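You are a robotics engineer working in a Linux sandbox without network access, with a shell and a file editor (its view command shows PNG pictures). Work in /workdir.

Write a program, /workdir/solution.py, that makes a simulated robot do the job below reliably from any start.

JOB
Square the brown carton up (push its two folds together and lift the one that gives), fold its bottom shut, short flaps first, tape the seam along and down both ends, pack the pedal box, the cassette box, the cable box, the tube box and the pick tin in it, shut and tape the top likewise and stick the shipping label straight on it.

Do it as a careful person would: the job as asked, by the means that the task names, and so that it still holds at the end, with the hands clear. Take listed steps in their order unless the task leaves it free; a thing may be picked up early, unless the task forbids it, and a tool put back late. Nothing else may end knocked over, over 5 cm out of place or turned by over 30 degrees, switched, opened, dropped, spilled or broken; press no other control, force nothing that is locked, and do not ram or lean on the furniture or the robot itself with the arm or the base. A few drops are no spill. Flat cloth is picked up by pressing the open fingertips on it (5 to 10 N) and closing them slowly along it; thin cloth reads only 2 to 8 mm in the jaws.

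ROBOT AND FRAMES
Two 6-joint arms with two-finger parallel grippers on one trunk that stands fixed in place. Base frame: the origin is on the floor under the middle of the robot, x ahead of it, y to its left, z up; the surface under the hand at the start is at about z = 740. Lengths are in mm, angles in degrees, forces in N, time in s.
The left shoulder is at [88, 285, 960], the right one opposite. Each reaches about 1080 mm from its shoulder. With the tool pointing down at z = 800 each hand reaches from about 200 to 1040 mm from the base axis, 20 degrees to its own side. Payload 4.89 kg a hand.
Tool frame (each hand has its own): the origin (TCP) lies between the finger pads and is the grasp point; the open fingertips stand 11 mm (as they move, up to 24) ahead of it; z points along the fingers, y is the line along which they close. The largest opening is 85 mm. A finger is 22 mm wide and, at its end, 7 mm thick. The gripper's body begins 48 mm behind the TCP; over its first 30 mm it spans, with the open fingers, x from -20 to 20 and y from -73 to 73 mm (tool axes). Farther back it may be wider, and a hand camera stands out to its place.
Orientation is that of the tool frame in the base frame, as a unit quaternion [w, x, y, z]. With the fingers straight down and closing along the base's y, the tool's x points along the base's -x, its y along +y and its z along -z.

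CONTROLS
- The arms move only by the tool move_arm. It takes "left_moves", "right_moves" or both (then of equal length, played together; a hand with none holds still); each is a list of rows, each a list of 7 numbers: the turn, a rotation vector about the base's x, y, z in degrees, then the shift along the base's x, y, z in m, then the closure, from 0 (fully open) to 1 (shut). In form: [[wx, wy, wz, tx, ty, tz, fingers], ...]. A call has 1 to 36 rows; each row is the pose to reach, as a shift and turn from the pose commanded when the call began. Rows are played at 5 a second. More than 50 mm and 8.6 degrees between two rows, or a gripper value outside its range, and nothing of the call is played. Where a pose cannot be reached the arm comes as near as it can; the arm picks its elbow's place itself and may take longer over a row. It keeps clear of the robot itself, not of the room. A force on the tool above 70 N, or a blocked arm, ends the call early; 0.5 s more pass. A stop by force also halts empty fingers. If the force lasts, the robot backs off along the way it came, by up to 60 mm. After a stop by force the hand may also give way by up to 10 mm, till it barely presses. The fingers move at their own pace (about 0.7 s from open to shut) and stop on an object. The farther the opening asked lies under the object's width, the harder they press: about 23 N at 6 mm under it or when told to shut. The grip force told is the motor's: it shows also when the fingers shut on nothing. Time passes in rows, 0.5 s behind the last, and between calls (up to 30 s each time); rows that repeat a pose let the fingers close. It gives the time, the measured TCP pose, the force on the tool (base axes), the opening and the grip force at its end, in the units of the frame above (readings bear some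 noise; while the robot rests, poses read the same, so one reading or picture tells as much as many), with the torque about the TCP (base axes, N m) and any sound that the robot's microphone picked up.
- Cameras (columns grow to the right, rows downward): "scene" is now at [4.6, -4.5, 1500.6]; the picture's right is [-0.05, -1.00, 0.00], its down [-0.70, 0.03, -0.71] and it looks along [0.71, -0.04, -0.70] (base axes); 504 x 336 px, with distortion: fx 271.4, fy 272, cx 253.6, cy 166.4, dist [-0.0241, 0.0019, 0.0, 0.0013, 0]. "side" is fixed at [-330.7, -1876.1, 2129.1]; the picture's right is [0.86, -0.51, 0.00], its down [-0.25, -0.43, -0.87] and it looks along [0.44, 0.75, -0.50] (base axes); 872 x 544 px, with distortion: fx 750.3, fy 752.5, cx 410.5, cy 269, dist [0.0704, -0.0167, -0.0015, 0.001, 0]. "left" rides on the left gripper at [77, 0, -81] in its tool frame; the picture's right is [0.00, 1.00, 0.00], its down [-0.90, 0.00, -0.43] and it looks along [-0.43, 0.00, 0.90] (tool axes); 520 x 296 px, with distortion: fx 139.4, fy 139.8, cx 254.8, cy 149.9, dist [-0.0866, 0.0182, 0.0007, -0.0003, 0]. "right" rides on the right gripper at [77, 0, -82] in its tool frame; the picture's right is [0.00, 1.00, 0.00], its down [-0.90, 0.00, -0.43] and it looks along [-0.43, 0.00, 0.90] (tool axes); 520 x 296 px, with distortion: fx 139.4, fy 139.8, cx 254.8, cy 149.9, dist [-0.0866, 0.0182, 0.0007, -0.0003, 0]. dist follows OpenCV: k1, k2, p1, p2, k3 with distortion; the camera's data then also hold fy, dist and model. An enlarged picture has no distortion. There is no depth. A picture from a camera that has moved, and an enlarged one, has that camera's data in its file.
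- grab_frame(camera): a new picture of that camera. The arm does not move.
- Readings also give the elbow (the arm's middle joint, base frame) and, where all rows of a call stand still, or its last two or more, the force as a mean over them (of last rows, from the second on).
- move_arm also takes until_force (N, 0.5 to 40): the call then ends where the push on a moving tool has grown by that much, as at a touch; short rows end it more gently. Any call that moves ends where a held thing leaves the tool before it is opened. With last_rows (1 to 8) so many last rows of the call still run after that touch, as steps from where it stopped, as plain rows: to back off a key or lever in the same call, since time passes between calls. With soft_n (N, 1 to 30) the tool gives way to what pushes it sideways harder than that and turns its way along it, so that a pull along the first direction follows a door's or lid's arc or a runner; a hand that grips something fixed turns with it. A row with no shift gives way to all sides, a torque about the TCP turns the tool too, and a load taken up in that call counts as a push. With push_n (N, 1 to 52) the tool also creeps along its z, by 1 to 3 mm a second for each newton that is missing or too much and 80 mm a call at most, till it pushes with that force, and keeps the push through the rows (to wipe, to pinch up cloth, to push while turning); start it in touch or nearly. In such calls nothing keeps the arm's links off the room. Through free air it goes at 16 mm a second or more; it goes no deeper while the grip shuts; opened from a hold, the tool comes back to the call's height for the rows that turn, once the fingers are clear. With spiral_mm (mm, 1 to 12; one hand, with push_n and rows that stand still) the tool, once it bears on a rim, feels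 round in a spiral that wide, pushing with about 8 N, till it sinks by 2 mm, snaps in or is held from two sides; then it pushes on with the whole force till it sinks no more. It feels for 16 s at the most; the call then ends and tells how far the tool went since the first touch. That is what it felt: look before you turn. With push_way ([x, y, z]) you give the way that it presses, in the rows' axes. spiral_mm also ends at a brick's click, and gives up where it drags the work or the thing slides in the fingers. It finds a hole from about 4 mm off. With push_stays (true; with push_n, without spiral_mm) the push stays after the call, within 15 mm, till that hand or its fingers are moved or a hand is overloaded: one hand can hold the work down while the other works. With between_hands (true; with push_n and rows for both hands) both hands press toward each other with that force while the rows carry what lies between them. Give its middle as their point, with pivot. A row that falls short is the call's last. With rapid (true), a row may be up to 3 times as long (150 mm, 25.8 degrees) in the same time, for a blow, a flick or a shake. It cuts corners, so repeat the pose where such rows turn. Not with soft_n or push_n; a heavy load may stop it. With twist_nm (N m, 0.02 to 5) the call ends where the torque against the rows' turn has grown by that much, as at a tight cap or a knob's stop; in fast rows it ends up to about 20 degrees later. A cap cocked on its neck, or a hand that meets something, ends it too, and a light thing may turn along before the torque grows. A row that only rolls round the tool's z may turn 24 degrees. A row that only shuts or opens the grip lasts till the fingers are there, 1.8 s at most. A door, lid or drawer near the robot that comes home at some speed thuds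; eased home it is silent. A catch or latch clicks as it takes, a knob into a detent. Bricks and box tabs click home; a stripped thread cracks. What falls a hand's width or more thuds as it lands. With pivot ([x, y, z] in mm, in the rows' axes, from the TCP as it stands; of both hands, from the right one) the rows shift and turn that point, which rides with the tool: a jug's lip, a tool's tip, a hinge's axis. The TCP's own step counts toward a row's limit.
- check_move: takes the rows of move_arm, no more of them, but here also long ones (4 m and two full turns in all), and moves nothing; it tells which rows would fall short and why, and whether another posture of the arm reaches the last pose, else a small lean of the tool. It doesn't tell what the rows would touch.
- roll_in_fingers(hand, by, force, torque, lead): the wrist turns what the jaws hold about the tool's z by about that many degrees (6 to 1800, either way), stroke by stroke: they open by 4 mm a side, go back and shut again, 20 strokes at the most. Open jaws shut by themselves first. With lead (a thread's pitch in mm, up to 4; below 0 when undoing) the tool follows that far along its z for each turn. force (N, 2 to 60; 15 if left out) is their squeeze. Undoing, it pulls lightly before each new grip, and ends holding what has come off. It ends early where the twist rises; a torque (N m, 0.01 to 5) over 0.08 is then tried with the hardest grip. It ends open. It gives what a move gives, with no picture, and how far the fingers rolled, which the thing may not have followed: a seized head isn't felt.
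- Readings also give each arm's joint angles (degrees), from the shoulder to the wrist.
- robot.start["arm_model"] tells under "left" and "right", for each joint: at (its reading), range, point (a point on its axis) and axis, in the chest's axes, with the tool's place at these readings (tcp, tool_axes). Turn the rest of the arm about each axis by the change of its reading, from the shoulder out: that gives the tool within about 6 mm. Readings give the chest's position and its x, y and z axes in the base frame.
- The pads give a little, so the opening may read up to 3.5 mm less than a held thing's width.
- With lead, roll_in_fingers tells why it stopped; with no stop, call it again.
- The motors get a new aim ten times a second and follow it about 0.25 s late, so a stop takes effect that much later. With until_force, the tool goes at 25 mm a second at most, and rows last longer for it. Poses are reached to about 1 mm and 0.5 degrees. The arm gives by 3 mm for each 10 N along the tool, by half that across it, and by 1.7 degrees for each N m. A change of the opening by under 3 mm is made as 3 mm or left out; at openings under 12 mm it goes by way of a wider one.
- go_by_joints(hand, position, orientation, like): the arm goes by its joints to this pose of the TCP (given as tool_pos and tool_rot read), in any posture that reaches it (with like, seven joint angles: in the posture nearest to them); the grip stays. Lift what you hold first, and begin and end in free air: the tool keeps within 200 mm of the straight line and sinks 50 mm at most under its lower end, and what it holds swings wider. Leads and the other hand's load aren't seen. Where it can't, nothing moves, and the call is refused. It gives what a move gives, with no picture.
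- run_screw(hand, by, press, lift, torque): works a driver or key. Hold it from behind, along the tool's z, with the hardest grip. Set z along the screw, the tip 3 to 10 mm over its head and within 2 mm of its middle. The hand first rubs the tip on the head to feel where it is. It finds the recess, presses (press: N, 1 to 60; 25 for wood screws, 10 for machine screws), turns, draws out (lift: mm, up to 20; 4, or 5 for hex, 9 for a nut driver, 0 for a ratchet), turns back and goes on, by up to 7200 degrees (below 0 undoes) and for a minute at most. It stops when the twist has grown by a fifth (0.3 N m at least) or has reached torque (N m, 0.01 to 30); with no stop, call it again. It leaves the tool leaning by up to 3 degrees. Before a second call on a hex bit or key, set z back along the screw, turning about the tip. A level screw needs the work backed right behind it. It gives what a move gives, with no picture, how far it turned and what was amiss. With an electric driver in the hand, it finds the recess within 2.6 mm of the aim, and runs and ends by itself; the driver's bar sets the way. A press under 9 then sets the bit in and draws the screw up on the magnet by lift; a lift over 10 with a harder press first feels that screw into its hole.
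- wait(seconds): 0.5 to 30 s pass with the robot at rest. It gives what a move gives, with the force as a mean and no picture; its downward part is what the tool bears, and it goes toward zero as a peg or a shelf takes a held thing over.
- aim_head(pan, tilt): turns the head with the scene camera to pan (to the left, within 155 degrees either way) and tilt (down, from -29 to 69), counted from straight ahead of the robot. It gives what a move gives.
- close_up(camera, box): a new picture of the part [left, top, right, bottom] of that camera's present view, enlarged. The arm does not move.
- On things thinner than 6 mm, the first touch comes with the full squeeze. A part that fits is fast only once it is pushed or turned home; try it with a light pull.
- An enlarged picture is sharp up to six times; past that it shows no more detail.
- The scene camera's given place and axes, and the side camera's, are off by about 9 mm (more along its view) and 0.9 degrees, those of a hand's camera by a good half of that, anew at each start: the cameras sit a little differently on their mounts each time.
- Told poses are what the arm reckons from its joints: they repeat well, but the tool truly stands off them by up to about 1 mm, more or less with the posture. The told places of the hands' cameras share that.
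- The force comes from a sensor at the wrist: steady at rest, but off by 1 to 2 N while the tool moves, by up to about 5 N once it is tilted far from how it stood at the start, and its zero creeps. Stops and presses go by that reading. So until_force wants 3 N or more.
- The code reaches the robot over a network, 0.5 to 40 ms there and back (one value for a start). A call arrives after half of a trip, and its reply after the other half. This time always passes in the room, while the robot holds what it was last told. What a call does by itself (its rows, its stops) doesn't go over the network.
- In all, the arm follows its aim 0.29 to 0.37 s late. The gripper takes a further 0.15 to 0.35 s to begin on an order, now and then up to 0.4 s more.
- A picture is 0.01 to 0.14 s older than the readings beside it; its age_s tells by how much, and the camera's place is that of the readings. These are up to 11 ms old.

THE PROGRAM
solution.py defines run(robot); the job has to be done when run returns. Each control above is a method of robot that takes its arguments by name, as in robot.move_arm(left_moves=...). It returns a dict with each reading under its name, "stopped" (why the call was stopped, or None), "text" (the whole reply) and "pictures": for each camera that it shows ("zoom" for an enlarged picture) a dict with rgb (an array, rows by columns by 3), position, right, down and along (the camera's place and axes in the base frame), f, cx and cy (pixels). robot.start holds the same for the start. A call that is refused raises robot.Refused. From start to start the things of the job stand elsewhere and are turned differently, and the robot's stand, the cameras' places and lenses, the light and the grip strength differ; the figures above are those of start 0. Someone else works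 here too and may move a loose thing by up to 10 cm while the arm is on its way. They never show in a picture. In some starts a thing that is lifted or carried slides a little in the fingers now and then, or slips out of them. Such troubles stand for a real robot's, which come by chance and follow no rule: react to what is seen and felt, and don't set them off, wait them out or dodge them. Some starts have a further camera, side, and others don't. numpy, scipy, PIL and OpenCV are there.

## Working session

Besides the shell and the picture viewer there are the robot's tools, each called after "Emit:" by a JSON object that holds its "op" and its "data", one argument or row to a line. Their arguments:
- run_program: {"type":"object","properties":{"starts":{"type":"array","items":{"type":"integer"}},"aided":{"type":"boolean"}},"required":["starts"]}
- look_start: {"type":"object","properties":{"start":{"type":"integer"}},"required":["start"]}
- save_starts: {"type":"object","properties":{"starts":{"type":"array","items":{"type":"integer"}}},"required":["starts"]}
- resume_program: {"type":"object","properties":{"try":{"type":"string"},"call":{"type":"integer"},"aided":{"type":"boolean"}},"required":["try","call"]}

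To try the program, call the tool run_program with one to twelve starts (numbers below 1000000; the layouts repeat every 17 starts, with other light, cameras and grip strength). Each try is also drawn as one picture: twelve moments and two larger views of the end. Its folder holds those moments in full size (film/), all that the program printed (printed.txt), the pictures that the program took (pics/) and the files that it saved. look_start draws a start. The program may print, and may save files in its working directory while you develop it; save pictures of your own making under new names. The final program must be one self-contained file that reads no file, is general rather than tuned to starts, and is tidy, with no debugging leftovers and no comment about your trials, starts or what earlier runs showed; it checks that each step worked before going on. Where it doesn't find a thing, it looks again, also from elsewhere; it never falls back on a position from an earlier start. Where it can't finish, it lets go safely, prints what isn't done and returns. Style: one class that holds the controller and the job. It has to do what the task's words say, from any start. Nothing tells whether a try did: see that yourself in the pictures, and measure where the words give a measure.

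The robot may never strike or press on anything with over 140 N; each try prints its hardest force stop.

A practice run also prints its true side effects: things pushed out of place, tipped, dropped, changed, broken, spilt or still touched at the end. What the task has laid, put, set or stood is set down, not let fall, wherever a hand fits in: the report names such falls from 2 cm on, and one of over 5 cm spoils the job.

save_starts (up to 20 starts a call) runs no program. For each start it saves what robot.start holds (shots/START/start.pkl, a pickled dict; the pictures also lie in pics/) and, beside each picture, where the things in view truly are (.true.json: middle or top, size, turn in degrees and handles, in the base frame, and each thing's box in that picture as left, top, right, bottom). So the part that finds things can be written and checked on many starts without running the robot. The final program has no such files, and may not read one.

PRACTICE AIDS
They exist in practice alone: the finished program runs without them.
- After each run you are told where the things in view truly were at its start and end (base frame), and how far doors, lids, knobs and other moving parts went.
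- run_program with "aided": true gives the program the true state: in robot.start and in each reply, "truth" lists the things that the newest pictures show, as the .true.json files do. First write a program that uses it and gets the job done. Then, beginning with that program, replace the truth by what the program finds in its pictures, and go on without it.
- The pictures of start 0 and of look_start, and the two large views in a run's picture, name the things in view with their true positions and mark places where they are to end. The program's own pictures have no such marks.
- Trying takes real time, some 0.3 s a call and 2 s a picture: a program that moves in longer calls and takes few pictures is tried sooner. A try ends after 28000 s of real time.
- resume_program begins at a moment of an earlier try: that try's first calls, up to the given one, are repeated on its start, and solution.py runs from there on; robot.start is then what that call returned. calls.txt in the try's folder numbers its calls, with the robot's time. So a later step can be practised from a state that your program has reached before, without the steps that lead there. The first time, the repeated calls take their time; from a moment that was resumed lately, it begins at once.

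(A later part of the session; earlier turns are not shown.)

```bash
cd /workdir && cat src/1_head.py
```

```text
"""Erect, tape, pack and label a carton with two arms.

Lengths are in mm, angles in degrees and forces in N. Heights count from the table top. The carton's
own frame has its origin on the table under its middle, x across the carton (away from the robot)
and y along its seam.
"""
import re
from collections import namedtuple
from itertools import combinations, permutations, product

import cv2
import numpy as np
from scipy.ndimage import distance_transform_edt, map_coordinates
from scipy.optimize import least_squares
from scipy.spatial.transform import Rotation

X, Y, Z = np.eye(3)
LEFT, RIGHT, SCENE = "left", "right", "scene"
FLAT, CARTON, GUN, LABEL = "flat carton", "carton", "tape gun", "label"
SIDE = {LEFT: 1, RIGHT: -1}
SHOULDER = {LEFT: np.array([60.0, 420.0, 0.0]), RIGHT: np.array([60.0, -420.0, 0.0])}
OPEN, SHUT = 85.0, 0.0
TRAVEL = 300.0  # the height at which the hands pass over everything
AREAS = np.array([[730.0, 400.0, 0.0], [730.0, 0.0, 0.0], [730.0, -400.0, 0.0]])  # the table, in three looks

TRAY_FLOOR, LABEL_LEVEL, LABEL_SIZE = 4.0, 75.0, (160.0, 70.0, 0.0)

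HALF_LENGTH, HALF_WIDTH, CARD, FLAP = 114.0, 78.0, 4.0, 75.0
FLAT_HALF_LENGTH, FLAT_HALF_WIDTH, SLOT_PLACE = 184.0, 126.0, 36.0
LYING, BOTTOM_UP, UPRIGHT = 78.0, 126.0, 52.5  # heights of the walls' middle
HINGE, LID = 47.0, 53.0  # the short flaps' hinges and the shut top, over the walls' middle
WORK_YAW = 50.0  # the carton's heading at which both arms reach all of its faces

# The tape gun's frame: origin in the handle, x toward the nose, z up as it lies on the table.
GUN_LEVEL = 29.0
GUN_HUB, GUN_ROLLER = np.array([123.0, 27.0, 28.0]), np.array([233.0, -33.0, 0.0])

# Ranges of hue, each with its least saturation, once the wood is balanced to WOOD.
WOOD = np.array([182.0, 145.0, 103.0])
COLOURS = {"purple": [(245, 310, 0.2)], "teal": [(150, 205, 0.2)], "red": [(335, 369, 0.42)],
           "orange": [(9, 21, 0.5), (21, 31, 0.68)], "yellow": [(38, 44, 0.55), (44, 66, 0.3)]}

# along: the item's middle along the carton; lean: the hand's lean that keeps it off the end wall;
# on: the height that the item is set down on; depth: how far the fingers reach down its sides.
Item = namedtuple("Item", "name colour size along lean on depth")
ITEMS = [Item("pedal box", "purple", (110, 55, 40), 63, 15, 8, 28),
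         Item("cassette box", "teal", (112, 36, 72), -84, -18, 8, 25),
         Item("cable box", "orange", (90, 50, 30), 66, 15, 48, 18),
         Item("tube box", "red", (85, 36, 36), -13, 0, 4, 14),
         Item("pick tin", "yellow", (57, 40, 22), -13, 0, 40, 16)]

Pose = namedtuple("Pose", "p R opening", defaults=(None, None, None))  # None: stays as it is
Place = namedtuple("Place", "p yaw")
Found = namedtuple("Found", "place size fit")
Sight = namedtuple("Sight", "spot span least_fit hand areas")  # how and where to look for a thing
Hold = namedtuple("Hold", "x y yaw level pitch gap")  # the carton between the two hands
View = namedtuple("View", "rgb origin axes f centre")


# ---------------------------------------------------------------------------------------- geometry

def vec(*values):
    return np.array(values, float)


def sin(angle):
    return np.sin(np.radians(angle))


def cos(angle):
    return np.cos(np.radians(angle))


def wrap(angle, period=360):
    return (angle + period / 2) % period - period / 2


def rot(axis, angle):
    return Rotation.from_rotvec(axis * np.radians(angle)).as_matrix()


def rotvec(R):
    return np.degrees(Rotation.from_matrix(R).as_rotvec())


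def turned(vector):
    return Rotation.from_rotvec(np.radians(vector)).as_matrix()


def down(yaw=0.0):
    """Fingers straight down; at yaw 0 they close along y and the camera is on the robot's side."""
    return rot(Z, yaw) @ np.diag([-1.0, 1.0, -1.0])


def at(place, points):
    """Points of a thing's own frame in the base frame."""
    return place.p + np.asarray(points, float) @ rot(Z, place.yaw).T


def shifted(pose, shift):
    return pose._replace(p=pose.p + shift)


def placed(frame, pose):
    """A pose given in a thing's own frame, in the base frame."""
    if frame is None:
        return pose
    return Pose(None if pose.p is None else at(frame, pose.p),
                None if pose.R is None else rot(Z, frame.yaw) @ pose.R, pose.opening)


def completed(pose, before):
    return Pose(*(old if new is None else new for new, old in zip(pose, before)))


def distance(a, b):
    return np.linalg.norm(a.p - b.p)


def angle_between(a, b):
    return np.linalg.norm(rotvec(b.R @ a.R.T))


def between(a, b, share):
    return Pose(a.p + (b.p - a.p) * share, turned(rotvec(b.R @ a.R.T) * share) @ a.R,
                a.opening + (b.opening - a.opening) * share)


def same_place(a, b):
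    return distance(a, b) < 7 and abs(wrap(a.yaw - b.yaw, 180)) < 4


def reachable(hand, point):
    """The point, drawn toward the shoulder as far as a raised hand needs it."""
    away = (point - SHOULDER[hand]) * vec(1, 1, 0)
    return point - away * max(0.0, 1 - 780 / np.linalg.norm(away))


def tip_reach(opening):
    """How far the fingertips stand ahead of the TCP."""
    return np.sqrt(57.5 ** 2 - (opening / 2 - 5.7) ** 2) - 33


def tips_at(point, R, opening=0.0, offset=(0.0, 0.0)):
    """The pose with the middle of the fingertips, or a spot beside it, at a point."""
    return Pose(point - R @ vec(*offset, tip_reach(opening)), R, opening)


def touching(point, normal, R, opening=0.0):
    """The pose whose foremost fingertip corner lies in the plane through the point."""
    foremost = 11 * abs(normal @ R[:, 0]) + (opening / 2 + 7) * abs(normal @ R[:, 1])
    return tips_at(point - normal * foremost, R, opening)


def block(size, middle=(0, 0, 0)):
    return np.array(list(product((-0.5, 0.5), repeat=3))) * size + middle


def line(start, end, spacing=4.0):
    start, end = vec(*start), vec(*end)
    return np.linspace(start, end, max(2, int(np.linalg.norm(end - start) / spacing)))


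def outline(half_x, half_y, spacing):
    corners = [(half_x, half_y, 0), (-half_x, half_y, 0), (-half_x, -half_y, 0), (half_x, -half_y, 0)]
    return np.vstack([line(corners[i - 1], corners[i], spacing) for i in range(4)])


def climb(score, start, steps, halvings=4):
    """The nearest peak of a score, by a pattern search."""
    best, steps = vec(*start), vec(*steps)
    top = score(best)
    for _ in range(halvings + 1):
        for _ in range(30):
            trials = [best + sign * step for step in np.diag(steps) for sign in (1, -1)]
            scores = [score(trial) for trial in trials]
            if max(scores) <= top:
                break
            best, top = trials[int(np.argmax(scores))], max(scores)
        steps = steps / 2
    return best, top


# ------------------------------------------------------------------ poses in the carton's own frame

def on_fold(hand, y, z, lean=15.0):
    """Shut fingers that lean outward, with their inner edge at a fold of the flat carton."""
    return tips_at(vec(0, SIDE[hand] * y, z), rot(X, -SIDE[hand] * lean) @ down(), SHUT, (0, -7 * SIDE[hand]))


def on_end_wall(hand, level, pitch, gap):
    """Open fingertips on an end wall; at pitch 0 the hand comes from above, at -90 from the robot."""
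    R = rot(Y, pitch) @ rot(X, -30 * SIDE[hand]) @ down(-90 * SIDE[hand])
    return tips_at(vec(0, SIDE[hand] * gap, level), R, OPEN, (-11, 0))


def on_flap(hinge, outward, angle, radius):
    """A point on the outer face of a flap that is folded in by an angle, and the way into that face."""
    inward = -outward * cos(angle) - Z * sin(angle)
    return hinge + (Z * cos(angle) - outward * sin(angle)) * radius - inward * CARD, inward


def on_seam(top, height):
    """Two fingertips, one on each long flap."""
    return tips_at(vec(0, 40, top + height), rot(X, -25) @ down(-90), 40, (11, 0))


def beside_seam(top, height):
    """Spread fingers on the far long flap, clear of the tape gun's way."""
    return touching(vec(57, 45, top + height), -Z, rot(Z, 20) @ rot(Y, 55) @ down(), 65)


def gun_grip(pitch=48.0):
    """The hand on the tape gun's handle, in the gun's frame; pitched so that the handle bears on the palm."""
    return Pose(vec(45, 0, 2), rot(Y, -pitch) @ down(180))


def with_roller_at(grip, y, z, lean):
    """The hand that has the gun's roller over the seam, its handle leaning the way that the tape runs."""
    axes = rot(X, -lean) @ np.column_stack([-Z, -Y, -X])
    return Pose(vec(0, y, z) + axes @ (grip.p - GUN_ROLLER), axes @ grip.R)


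def pinching(heading, pitch):
    """Fingers that point along a heading, pitched down, and close on a level sheet."""
    return rot(Z, heading) @ rot(Y, pitch) @ np.column_stack([Y, Z, X])


# ---------------------------------------------------------------------------------------- pictures

def remounted(view, error):
    """The view from a camera that sits off its told place by a shift and a turn."""
    return view._replace(origin=view.origin + view.axes @ error[:3], axes=view.axes @ turned(error[3:]))


def project(view, points):
    local = (np.asarray(points, float) - view.origin) @ view.axes
    return view.centre + view.f * local[..., :2] / np.maximum(local[..., 2:], 1.0)


def on_level(view, pixels, level):
    """Where the rays of some pixels meet a height."""
    flat = (np.asarray(pixels, float) - view.centre) / view.f
    rays = np.concatenate([flat, np.ones_like(flat[..., :1])], -1) @ view.axes.T
    return view.origin + rays * (level - view.origin[2]) / rays[..., 2:]


def sample(view, image, points):
    """The values of an image that belongs to the view, at a list or a grid of points."""
    pixels = project(view, points).astype(np.float32)
    values = cv2.remap(image, pixels[None] if pixels.ndim == 2 else pixels, None, cv2.INTER_LINEAR)
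    return values[0] if pixels.ndim == 2 else values


def grid(half_x, half_y, spacing):
    """Level points with an odd number of rows (along x) and columns (along y)."""
    x, y = (np.arange(-round(half / spacing), round(half / spacing) + 1) * spacing for half in (half_x, half_y))
    return np.stack(np.broadcast_arrays(x[:, None], y, 0.0), -1)


def blur(image, sigma):
    return cv2.GaussianBlur(image, (0, 0), sigma)


def morph(mask, operation, size):
    kernel = cv2.getStructuringElement(cv2.MORPH_ELLIPSE, (size, size))
    return cv2.morphologyEx(mask.astype(np.uint8), operation, kernel) > 0


def hsv(rgb):
    return np.moveaxis(cv2.cvtColor(blur(rgb, 0.7), cv2.COLOR_RGB2HSV), -1, 0)


def coloured(rgb, colour):
    hue, saturation, value = hsv(rgb)
    if colour == "white":
        return (saturation < 0.26) & (value > 100)
    if colour == "wood":
        return (hue > 18) & (hue < 43) & (saturation > 0.26) & (saturation < 0.68) & (value > 45)
    return (value > 28) & np.any([((hue - low) % 360 < high - low) & (saturation > least)
                                  for low, high, least in COLOURS[colour]], 0)


def blobs(mask, count):
    """The largest patches of a mask that lie wholly in the picture, with the print on them filled in."""
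    mask = morph(morph(mask, cv2.MORPH_OPEN, 2), cv2.MORPH_CLOSE, 5)
    contours = cv2.findContours(mask.astype(np.uint8), cv2.RETR_EXTERNAL, cv2.CHAIN_APPROX_SIMPLE)[0]
    whole = [contour for contour in contours if np.all((contour > 1) & (contour < vec(*mask.shape[::-1]) - 2))]
    largest = sorted(whole, key=cv2.contourArea, reverse=True)[:count]
    return [cv2.drawContours(np.zeros(mask.shape, np.uint8), [contour], 0, 1, -1) > 0
            for contour in largest if cv2.contourArea(contour) > 60]


def silhouette(view, solids):
    canvas = np.zeros(view.rgb.shape[:2], np.uint8)
    for corners in solids:
        pixels = np.clip(project(view, corners) * 16, -3e4, 3e4).astype(np.int32)
        cv2.fillConvexPoly(canvas, cv2.convexHull(pixels), 1, cv2.LINE_8, 4)
    return canvas > 0


def fit_solids(view, mask, hidden, solids, starts):
    """The place at which convex solids cover a mask best, and the share that they have in common."""
    seen, level = ~hidden | mask, starts[0].p[2]

    def overlap(state):
        place = Place(vec(state[0], state[1], level), state[2])
        shape = silhouette(view, [at(place, solid) for solid in solids])
        return np.count_nonzero(shape & mask) / np.count_nonzero(shape & seen | mask)

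    rough = [climb(overlap, (*start.p[:2], start.yaw), (8, 8, 10), 0) for start in starts]
    state, fit = climb(overlap, max(rough, key=lambda result: result[1])[0], (4, 4, 4))
    return Place(vec(state[0], state[1], level), state[2]), fit


def middle_of(view, mask, level):
    return on_level(view, np.argwhere(mask).mean(0)[::-1], level)


def spot_block(view, colour, sizes, floor):
    """The block of this colour that stands on the floor, in whichever of the sizes fits best."""
    hidden = hsv(view.rgb)[2] < 28
    if colour != "white":
        for other in COLOURS.keys() - {colour}:
            hidden |= morph(coloured(view.rgb, other), cv2.MORPH_CLOSE, 7)
    found = []
    for mask, size in product(blobs(coloured(view.rgb, colour), 5), sizes):
        middle = middle_of(view, mask, floor + size[2] / 2)
        starts = [Place(middle, yaw) for yaw in (-60, -15, 30, 75)]
        if 0.4 < mask.sum() / (1 + silhouette(view, [middle + block(size)]).sum()) < 2:
            place, fit = fit_solids(view, mask, hidden, [block(size)], starts)
            found.append(Found(Place(place.p, wrap(place.yaw, 180)), size, fit))
    return max(found, key=lambda one: one.fit, default=None)


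def spot_item(view, item, gun):
    """An item that stands on the tray: by its colour, then more exactly by its edges. The gun is passed over."""
    view = view._replace(rgb=view.rgb * ~silhouette(view, [at(gun, block((310, 130, 60), (94, 17, 0)))])[..., None])
    found = spot_block(view, item.colour, [item.size], TRAY_FLOOR)
    return found and found._replace(place=spot_box(view, found.place, found.size, 6, 3).place)


def spot_gun(view, last):
    """The tape gun on the table, by its red hub and handle; where it was last, a hand may hide part of it."""
    solids = [GUN_HUB + [(35 * cos(angle), 35 * sin(angle), 0) for angle in range(0, 360, 20)],
              block((133, 19, 28), (8, -1, 0))]
    _, saturation, value = hsv(view.rgb)
    hidden = (value < 60) | (saturation < 0.26) | coloured(view.rgb, "teal")
    patches, starts, found = blobs(coloured(view.rgb, "red"), 6), [last] if last else [], []
    for hub, handle in permutations(patches, 2):
        grip = middle_of(view, handle, GUN_LEVEL)
        x, y, _ = middle_of(view, hub, GUN_LEVEL + GUN_HUB[2]) - grip
        if abs(np.hypot(x, y) - np.hypot(*GUN_HUB[:2])) < 30:
            starts.append(Place(grip, np.degrees(np.arctan2(y, x) - np.arctan2(GUN_HUB[1], GUN_HUB[0]))))
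    for start in starts:
        shape = silhouette(view, [at(start, solid) for solid in solids])
        mask = np.any([patch for patch in patches if np.any(patch & shape)], 0)
        if np.sum(mask) > 0.25 * shape.sum():
            place, fit = fit_solids(view, mask, hidden, solids, [start])
            found.append(Found(place, None, fit))
    return max(found, key=lambda one: one.fit, default=None)


def spot_flat_carton(view, around):
    """The flat carton, by its outline: card is paler in colour than the wood around it.

    Its y points to the side of the two slots in its upper layer, and its bottom flaps to its -x.
    """
    level, spacing = 11.0, 4.0
    red, green, blue = np.moveaxis(np.log(blur(view.rgb, 1.0) + 4), -1, 0)
    pallor = 2 * (green - red) + blue - green
    brown = morph(coloured(view.rgb, "wood"), cv2.MORPH_OPEN, 5)
    weight = brown.astype(np.float32)
    pallor = np.where(brown, pallor - blur(pallor * weight, 30) / (blur(weight, 30) + 1e-3), 0).clip(-0.1, 0.1)
    rim = outline(FLAT_HALF_WIDTH, FLAT_HALF_LENGTH, spacing)
    outward = np.sign(rim) * (np.abs(rim) >= (FLAT_HALF_WIDTH, FLAT_HALF_LENGTH, 1))

    points = vec(*around[:2], level) + grid(460, 460, spacing)
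    plan, best = blur(sample(view, pallor, points), 1.2), (-np.inf, None)
    for yaw in range(0, 180, 3):
        kernel = np.zeros((125, 125), np.float32)
        for sign in (1, -1):
            cells = np.round((rim - outward * 9 * sign) @ rot(Z, yaw).T / spacing).astype(int) + 62
            np.add.at(kernel, (cells[:, 0], cells[:, 1]), sign)
        response = cv2.filter2D(plan, -1, kernel, borderType=cv2.BORDER_CONSTANT)[60:-60, 60:-60]
        if response.max() > best[0]:
            best = response.max(), (*points[60:-60, 60:-60].reshape(-1, 3)[response.argmax()][:2], yaw)
    pallor[~brown] = -0.1

    def contrast(state, width):
        place = Place(vec(*state[:2], level), state[2])
        return np.mean([sample(view, pallor, at(place, rim - outward * gap))
                        - sample(view, pallor, at(place, rim + outward * gap)) for gap in range(1, width, 2)], 0)

    state, _ = climb(lambda trial: contrast(trial, 6).sum(), best[1], (3, 3, 1.5))
    steps = contrast(state, 12) > 0.03
    fit = min(steps[(outward @ side) > 0].mean() for side in (X, Y, -X, -Y))

    grey = np.log(view.rgb.mean(2) + 8)
    dark = cv2.morphologyEx(blur(grey, 0.6), cv2.MORPH_BLACKHAT, np.ones((9, 9)))
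    slots = np.vstack([grid(30, 8, 1) + vec(x, SLOT_PLACE, 0) for x in (-88, 88)])
    depths = [sample(view, dark, at(Place(vec(*state[:2], level), state[2] + flip), slots)).max(1).mean()
              for flip in (0, 180)]
    place = Place(vec(*state[:2], 0), wrap(state[2] + 180 * np.argmax(depths)))
    return Found(place, depths, fit if max(depths) > 1.5 * min(depths) else 0.0)


def facing_edges(view, place, size):
    """Short runs of four points along those edges of a box that the camera can see."""
    eye, half, runs = (view.origin - place.p) @ rot(Z, place.yaw), vec(*size) / 2, []
    for a, b in combinations(block(size), 2):
        if np.count_nonzero(a != b) == 1 and np.any((a == b) & (eye * np.sign(a) > half)):
            runs.append(np.linspace(a, b, 4 * max(1, int(np.linalg.norm(b - a) / 18)) + 2)[1:-1].reshape(-1, 4, 3))
    return np.vstack(runs)


def spot_box(view, near, size, reach, swing):
    """A box within some reach and swing of a place, by the edges that it shows."""
    red, green, blue = np.moveaxis(np.log(view.rgb + 8), -1, 0)
    look, runs = np.dstack([green, 2 * (red - green), blue - green]), facing_edges(view, near, size)

    def edge_meter(sigma):
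        smooth = blur(look, sigma) * sigma / 8
        slopes = [cv2.Sobel(smooth, -1, *order) for order in ((1, 0), (0, 1))]

        def meter(states):
            turns = Rotation.from_rotvec(np.radians(states[:, 2:]) * Z).as_matrix()
            middles = np.column_stack([states[:, :2], np.full(len(states), near.p[2])])
            points = runs.reshape(-1, 3) @ turns.transpose(0, 2, 1) + middles[:, None]
            pixels = project(view, points).reshape(len(states), -1, 4, 2)
            along = pixels[:, :, -1] - pixels[:, :, 0]
            along /= np.linalg.norm(along, axis=-1, keepdims=True)
            dx, dy = (sample(view, slope, points).reshape(len(states), -1, 4, 3) for slope in slopes)
            across = dx.mean(2) * along[..., 1:] - dy.mean(2) * along[..., :1]
            return np.linalg.norm(across, axis=-1) / (np.sqrt((dx ** 2 + dy ** 2).sum(-1)).mean(-1) + 0.03)

        return meter

    shifts, swings = np.arange(-reach, reach + 1, 6.0), np.arange(-swing, swing + 1, 3.0)
    states = np.array(list(product(shifts, shifts, swings))) + (*near.p[:2], near.yaw)
    rough, fine = edge_meter(3.0), edge_meter(1.0)
    scores = np.concatenate([rough(part).mean(1) for part in np.array_split(states, len(states) // 2000 + 1)])
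    state, _ = max((climb(lambda trial: fine(trial[None]).mean(), start, (2, 2, 1))
                    for start in states[np.argsort(-scores)[:5]]), key=lambda result: result[1])
    return Found(Place(vec(*state[:2], near.p[2]), state[2]), size, np.mean(fine(state[None]) > 0.3))


def match_patch(anchor, view, patch, half_size):
    """Where another view shows a level patch of the anchor view, or None."""
    spacing, search = 0.7, 45

    def detail(source, margin):
        plan = sample(source, source.rgb.mean(2), at(patch, grid(*(vec(*half_size) + margin), spacing)))
        return blur(plan, 1.0) - blur(plan, 7.0)

    plan, pattern = detail(view, search), detail(anchor, 0)
    energy, strength = cv2.matchTemplate(plan ** 2, np.ones_like(pattern), cv2.TM_CCORR), np.sum(pattern ** 2)
    response = cv2.matchTemplate(plan, pattern, cv2.TM_CCORR) / np.sqrt((energy + 0.02 * strength) * strength)
    _, peak, _, (column, row) = cv2.minMaxLoc(response)
    if peak < 0.5 or not (0 < row < response.shape[0] - 1 and 0 < column < response.shape[1] - 1):
        return None
    fine = [(before - after) / (2 * (before + after - 2 * peak))
            for before, _, after in (response[row - 1:row + 2, column], response[row, column - 1:column + 2])]
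    shift = (vec(row, column) + fine - (vec(*response.shape) - 1) / 2) * spacing
    return at(patch, (*shift, 0))


def tape_cover(view, carton, top):
    """The shares of the seam, and of its way down the near end wall, that lie under tape."""
    red, _, blue = np.moveaxis(np.log(blur(view.rgb, 1.5) + 4), -1, 0)
    covers = []
    for way in (line((0, -105, top), (0, 105, top)), line((0, HALF_LENGTH, top - 10), (0, HALF_LENGTH, top - 38))):
        tape, card = (np.mean([sample(view, red - blue, at(carton, way + X * x)) for x in offsets], 0)
                      for offsets in ((-10, 10), (-48, 48)))
        covers.append(np.round(np.percentile(tape - card, (0, 10, 50)) * 100))
    return covers


def mount_errors(marks, anchors, views):
    """The cameras' shifts and turns that bring their views of the marks together, or None."""
    errors = {camera: np.zeros(6) for camera in (SCENE, LEFT, RIGHT)}
    trust = np.outer((1, 1.6, 1.6), (0.06, 0.06, 0.025, 0.6, 0.6, 0.6)).ravel()

    def misfits(values):
        trial = dict(zip(errors, values.reshape(3, 6)))
        gaps = [on_level(remounted(anchors[hand], trial[SCENE]), anchor_pixel, level)
                - on_level(remounted(view, trial[hand]), pixel, level)
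                for hand, anchor_pixel, view, pixel, level in matches]
        return np.concatenate([gap[:2] for gap in gaps] + [values * trust])

    for loss in ("soft_l1", "cauchy", "cauchy"):
        matches = []
        for hand in SIDE:
            anchor = remounted(anchors[hand], errors[SCENE])
            for (patch, half_size), view in product(marks[hand], views[hand]):
                pixel, level = project(anchors[hand], patch.p), patch.p[2]
                mounted = remounted(view, errors[hand])
                point = match_patch(anchor, mounted, patch._replace(p=on_level(anchor, pixel, level)), half_size)
                if point is not None:
                    matches.append((hand, pixel, view, project(mounted, point), level))
        solution = least_squares(misfits, np.concatenate(list(errors.values())), loss=loss)
        errors = dict(zip(errors, solution.x.reshape(3, 6)))
    close = np.linalg.norm(solution.fun[:-18].reshape(-1, 2), axis=1) < 0.8
    agreeing = [match[0] for match, good in zip(matches, close) if good]
    return errors if agreeing.count(LEFT) >= 5 and agreeing.count(RIGHT) >= 3 else None


def room_around(view, mask, discs):
    """A function that gives how far points on the table are from a mask and from some discs."""
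    spacing, points = 5.0, AREAS[1] + grid(400, 500, 5.0)
    taken = sample(view, morph(mask, cv2.MORPH_OPEN, 3).astype(np.float32), points) > 0.5
    for middle, radius in discs:
        taken |= np.linalg.norm((points - middle)[..., :2], axis=-1) < radius
    room = spacing * (distance_transform_edt(~taken) - distance_transform_edt(taken))
    return lambda spots: map_coordinates(room, (np.atleast_2d(spots) - points[0, 0]).T[:2] / spacing,
                                         order=1, mode="nearest")


def front_edge(view):
    """Where the bright table top ends toward the robot."""
    points = vec(560, 0, 0) + grid(190, 250, 2.0)
    profile = np.median(sample(view, view.rgb.mean(2), points), 1)
    steps = np.correlate(profile, np.repeat((-1, 1), 10), "valid")
    return points[np.argmax(steps) + 10, 0, 0]


def cramped(room, needed):
    return np.mean(np.maximum(needed - room, 0) ** 2)


def sliding_route(start, goal, crowding):
    """Places, at most 10 degrees apart, by which the flat carton gets to the goal with most room."""
    routes, shortest = [], wrap(goal.yaw - start.yaw)
    for turn in (shortest, shortest - 360 * np.sign(shortest)):
        count = int(max(abs(turn) / 10, distance(start, goal) / 40)) + 1
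        route, total = [start], 0.0
        for index in range(1, count):
            yaw = start.yaw + turn * index / count
            straight = route[-1].p + (goal.p - route[-1].p) / (count + 1 - index)

            def cost(state):
                middle = vec(*state, 0)
                return crowding(Place(middle, yaw)) + np.sum(((middle - straight) / 12) ** 2)

            state, score = climb(lambda trial: -cost(trial), straight[:2], (16, 16), 2)
            route.append(Place(vec(*state, 0), yaw))
            total += 10 - score
        routes.append((total, route[1:] + [Place(goal.p, start.yaw + turn)]))
    return min(routes, key=lambda option: option[0])[1]
```

```bash
cd /workdir && cat src/2_robot.py
```

```text
class CartonPacker:
    """The controller of both arms, and the job."""

    def __init__(self, robot):
        self.robot, self.state = robot, robot.start
        self.table = 740.0
        self.aim = {hand: self.pose(hand) for hand in SIDE}
        self.heard, self.loads = "", {}
        self.lenses, self.gains = {}, {}
        self.mounts = {camera: np.zeros(6) for camera in (SCENE, LEFT, RIGHT)}
        self.places, self.height, self.hold = {}, 0.0, None
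        self.sights = {item.name: Sight(lambda view, _, item=item: spot_item(view, item, self.places.get(GUN)),
                                        300, 0.72, LEFT, AREAS) for item in ITEMS}
        self.sights.update({
            LABEL: Sight(lambda view, _: spot_block(view, "white", [LABEL_SIZE], LABEL_LEVEL),
                         340, 0.75, RIGHT, AREAS[::-1]),
            GUN: Sight(lambda view, _: spot_gun(view, self.places.get(GUN)), 560, 0.7, RIGHT, AREAS[::-1]),
            FLAT: Sight(spot_flat_carton, 620, 0.4, RIGHT, AREAS[[1, 0, 2]]),
            CARTON: Sight(self.spot_carton, 560, 0.5, RIGHT, ())})

    # -------------------------------------------------------------------------------------- motion

    def call(self, control, **arguments):
        reply = getattr(self.robot, control)(**arguments)
        if "left_tool_pos" in reply:
            self.state = reply
        self.heard += " ".join(row for row in reply["text"].splitlines() if "heard" in row)
        return reply

    def pose(self, hand):
        w, x, y, z = self.state[hand + "_tool_rot"]
        return Pose(vec(*self.state[hand + "_tool_pos"]) - Z * self.table,
                    Rotation.from_quat([x, y, z, w]).as_matrix(), self.state[hand + "_grip_width"])

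    def force(self, hand):
        return vec(*self.state[hand + "_wrist_force"])

    def settle(self, *hands):
        """Count the next moves from where the hands are."""
        for hand in hands:
            self.aim[hand] = self.pose(hand)._replace(opening=self.aim[hand].opening)

    def rows(self, hand, poses):
        p, R, _ = self.aim[hand]
        return [[*rotvec(pose.R @ R.T).tolist(), *((pose.p - p) / 1000).tolist(),
                 float(np.clip(1 - pose.opening / OPEN, 0, 1))] for pose in poses]

    def move(self, left=(), right=(), frame=None, step=45.0, turn=8.0, **stops):
        """Take the hands through their way points, pair by pair. False if a touch ended the move."""
        ways = {hand: [placed(frame, pose) for pose in way]
                for hand, way in ((LEFT, left), (RIGHT, right)) if way}
        paths = {hand: [self.aim[hand]] for hand in ways}
        for index in range(max(map(len, ways.values()))):
            legs = {hand: (paths[hand][-1], completed(way[min(index, len(way) - 1)], paths[hand][-1]))
                    for hand, way in ways.items()}
            count = int(np.ceil(max(max(distance(*leg) / step, angle_between(*leg) / turn, 1)
                                    for leg in legs.values()) - 1e-6))
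            for hand, leg in legs.items():
                paths[hand] += [between(*leg, (row + 1) / count) for row in range(count)]
        for first in range(1, len(paths[next(iter(ways))]), 36):
            part = {hand: path[first:first + 36] for hand, path in paths.items()}
            rows = {hand + "_moves": self.rows(hand, poses) for hand, poses in part.items()}
            stopped = self.call("move_arm", **rows, **stops)["stopped"]
            self.aim.update({hand: poses[-1] for hand, poses in part.items()})
            short = [hand for hand in ways if distance(self.pose(hand), self.aim[hand]) > 15
                     or angle_between(self.pose(hand), self.aim[hand]) > 6]
            if stopped or short:
                self.settle(*ways)
                if stopped and "left the tool" in stopped:
                    for hand in ways:
                        if hand in self.loads and f"{hand} hand" in stopped:
                            raise LookupError(f"the {self.loads.pop(hand)} slipped out of the fingers")
                    # Fingers that only rested on something have come off it.
                    row = first + int(re.search(r"row (\d+)", stopped)[1]) - 1
                    return self.move(**{hand: path[row:] for hand, path in paths.items()}, step=step, turn=turn, **stops)
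                if stopped and stops:
                    return False
                raise RuntimeError(stopped or f"the {short[0]} arm does not reach")
        return True

    def go(self, hand, *way, **options):
        return self.move(**{hand: way}, **options)

    def off(self, hand, shift):
        """The hand's present aim, shifted."""
        return shifted(self.aim[hand], shift)

    def grip(self, opening, *hands):
        self.move(**{hand: [Pose(opening=opening)] * 4 for hand in hands})

    def let_go(self, hand, opening):
        self.loads.pop(hand, None)
        self.grip(opening, hand)

    def bear(self, hand, direction, force, unloaded, stiffness, travel):
        """Shift the hand along a direction until it pushes with about that force; gives the shift."""
        shift = 0.0
        for _ in range(6):
            missing = force - (unloaded - self.force(hand)) @ direction
            change = np.clip(shift + missing / stiffness, -travel, travel) - shift
            if abs(missing) < 0.15 * force or abs(change) < 0.3:
                break
            self.go(hand, self.off(hand, direction * change), Pose())
            shift += change
        return shift

    def park(self, *hands):
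        """Up, and out of the scene camera's way."""
        self.move(**{hand: [Pose(vec(*self.aim[hand].p[:2], max(self.aim[hand].p[2], TRAVEL - 40))),
                            Pose(vec(600, 560 * SIDE[hand], TRAVEL + 30), down()), Pose()] for hand in hands})
        self.settle(*hands)

    # ------------------------------------------------------------------------------------- looking

    def view_of(self, picture):
        return View(picture["rgb"].astype(np.float32), vec(*picture["position"]) - Z * self.table,
                    np.column_stack([picture[axis] for axis in ("right", "down", "along")]),
                    picture["f"], vec(picture["cx"], picture["cy"]))

    def look(self, camera, point, span):
        """A close-up about so wide around a point, in balanced colours."""
        if camera != SCENE or camera not in self.lenses:
            self.lenses[camera] = self.view_of(self.call("grab_frame", camera=camera)["pictures"][camera])
        whole = remounted(self.lenses[camera], self.mounts[camera])
        size = vec(*whole.rgb.shape[1::-1])
        half = size / 2 * min(1.0, whole.f * span / max(1.0, (point - whole.origin) @ whole.axes[:, 2]) / size[0])
        middle = np.clip(project(whole, point), half, size - half)
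        box = [round(edge) for edge in (*(middle - half), *(middle + half))]
        view = self.view_of(self.call("close_up", camera=camera, box=box)["pictures"]["zoom"])
        wood = view.rgb[coloured(view.rgb, "wood")]
        if camera not in self.gains and len(wood) > 5000:
            self.gains[camera] = (WOOD / np.median(wood, 0)).astype(np.float32)
        return remounted(view._replace(rgb=view.rgb * self.gains.get(camera, 1)), self.mounts[camera])

    def glance(self, name, camera=SCENE, point=None, width=0):
        """One look for a thing, by default where it was last; its place or None."""
        spot, span, least_fit, _, _ = self.sights[name]
        point = self.places[name].p if point is None else point
        found = spot(self.look(camera, point, max(width, span)), point)
        if found and width > span:
            found = spot(self.look(camera, found.place.p, span), found.place.p)
        if found and found.fit > least_fit:
            self.places[name] = found.place
            return found.place
        return None

    def find(self, name):
        """Look for a thing where it was last, then all over the table, then with a hand's camera."""
        _, _, _, hand, areas = self.sights[name]
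        last = [self.places[name].p] if name in self.places else []
        place = self.glance(name) if last else None
        for camera, point in product((SCENE, hand), (*last, *areas)):
            if place:
                break
            if camera == hand:
                self.park(hand)
                self.go(hand, Pose(reachable(hand, vec(*point[:2], TRAVEL + 30))), Pose())
            place = self.glance(name, camera, point, 700)
        if not place:
            raise RuntimeError(f"the {name} is nowhere to be seen")
        return place

    def approach(self, name, hover, *hands):
        """Bring hands near a thing, anew if it is moved meanwhile; gives its place."""
        place = self.find(name)
        for _ in range(4):
            hover(place)
            seen = self.glance(name)
            if seen and same_place(seen, place):
                self.places[name] = place
                return place
            self.park(*hands)
            place, before = self.find(name), place
            if same_place(place, before):
                hover(place)
                return place
        raise RuntimeError(f"the {name} does not stay in its place")

    def spot_carton(self, view, point):
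        """The erected carton, as high as it stands now."""
        near = Place(vec(*point[:2], self.height / 2), self.places[CARTON].yaw)
        size = (2 * HALF_WIDTH, 2 * HALF_LENGTH, self.height)
        found = spot_box(view, near, size, 24, 6)
        if found.fit < 0.6:
            found = spot_box(view, near, size, 114, 30)
        return found._replace(place=Place(vec(*found.place.p[:2], 0), found.place.yaw))

    def survey(self):
        """Get the cameras and the table's height right."""
        self.park(LEFT, RIGHT)
        self.call("aim_head", pan=0, tilt=46)
        self.look(SCENE, AREAS[1], 900)
        self.find(GUN)
        self.calibrate()
        if abs(self.feel_table()) > 3:
            self.calibrate()
        self.gun_home = self.find(GUN)

    def feel_table(self):
        """Correct the table's height by a light touch beside the flat carton; gives the correction."""
        carton, (room, _, edge) = self.find(FLAT), self.map_table()
        spots = at(carton, outline(FLAT_HALF_WIDTH + 40, FLAT_HALF_LENGTH + 40, 10))
        spots = spots[spots[:, 0] > edge + 30]
        spot = spots[np.argmax(np.minimum(room(spots), 90) - np.linalg.norm(spots - AREAS[1], axis=1) / 3)]
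        hand = LEFT if spot[1] > 0 else RIGHT
        self.go(hand, tips_at(reachable(hand, spot + Z * 200), down()), tips_at(spot + Z * 60, down()), Pose())
        unloaded = self.force(hand)
        if self.go(hand, tips_at(spot - Z * 40, down()), step=10, until_force=4):
            raise RuntimeError("the table was not felt")
        self.bear(hand, -Z, 5, unloaded, 1.5, 8)
        correction = self.pose(hand).p[2] - tip_reach(SHUT)
        self.park(hand)
        self.table += correction
        self.settle(LEFT, RIGHT)
        self.lenses.clear()
        return correction

    def map_table(self):
        """How far points are from all things but the carton, and from the tall ones; the table's front edge."""
        gun, label = self.find(GUN), self.find(LABEL)
        discs = [(at(gun, (x, 0, 0)), 14) for x in range(-55, 80, 15)]
        discs += [(at(gun, GUN_HUB), 55), (at(gun, GUN_ROLLER), 20), (label.p, 85)]
        view = self.look(SCENE, AREAS[1], 1100)
        tall = np.any([coloured(view.rgb, colour) for colour in COLOURS], 0)
        return (room_around(view, tall | coloured(view.rgb, "white"), discs), room_around(view, tall, discs),
                front_edge(view))

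    def landmarks(self):
        """Printed level patches for each hand's camera, as the scene camera sees them."""
        label = self.find(LABEL)
        return {LEFT: [(shifted(self.find(item.name), Z * item.size[2] / 2), vec(*item.size[:2]) / 2 - 3)
                       for item in ITEMS],
                RIGHT: [(Place(at(label, (x, 0, 0)), label.yaw), vec(30, 40)) for x in (-35, 35)]}

    def calibrate(self):
        """Find how the cameras sit on their mounts, by comparing their views of the same print."""
        for _ in range(3):
            self.mounts = {camera: np.zeros(6) for camera in self.mounts}
            marks = self.landmarks()
            middles = {hand: np.mean([patch.p for patch, _ in marks[hand]], 0) for hand in SIDE}
            spans = {LEFT: 400, RIGHT: 300}
            anchors = {hand: self.look(SCENE, middles[hand], spans[hand]) for hand in SIDE}
            views = {hand: [] for hand in SIDE}
            for yaw, height, aside in ((-90, 220, 60), (0, 170, 0), (90, 120, -30)):
                self.move(**{hand: [Pose(reachable(hand, middle - down(yaw) @ vec(50, aside, 0)) + Z * height,
                                         down(yaw), OPEN), Pose()] for hand, middle in middles.items()})
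                for hand in SIDE:
                    views[hand].append(self.look(hand, middles[hand], spans[hand] * (height + 100) / 280))
            self.park(LEFT, RIGHT)
            again = self.landmarks()
            if all(distance(old[0], new[0]) < 6 for hand in SIDE for old, new in zip(marks[hand], again[hand])):
                mounts = mount_errors(marks, anchors, views)
                self.note("mounts", mounts and np.concatenate(list(mounts.values())))
                if mounts:
                    self.mounts = mounts
                    return
        raise RuntimeError("the cameras do not agree")
```

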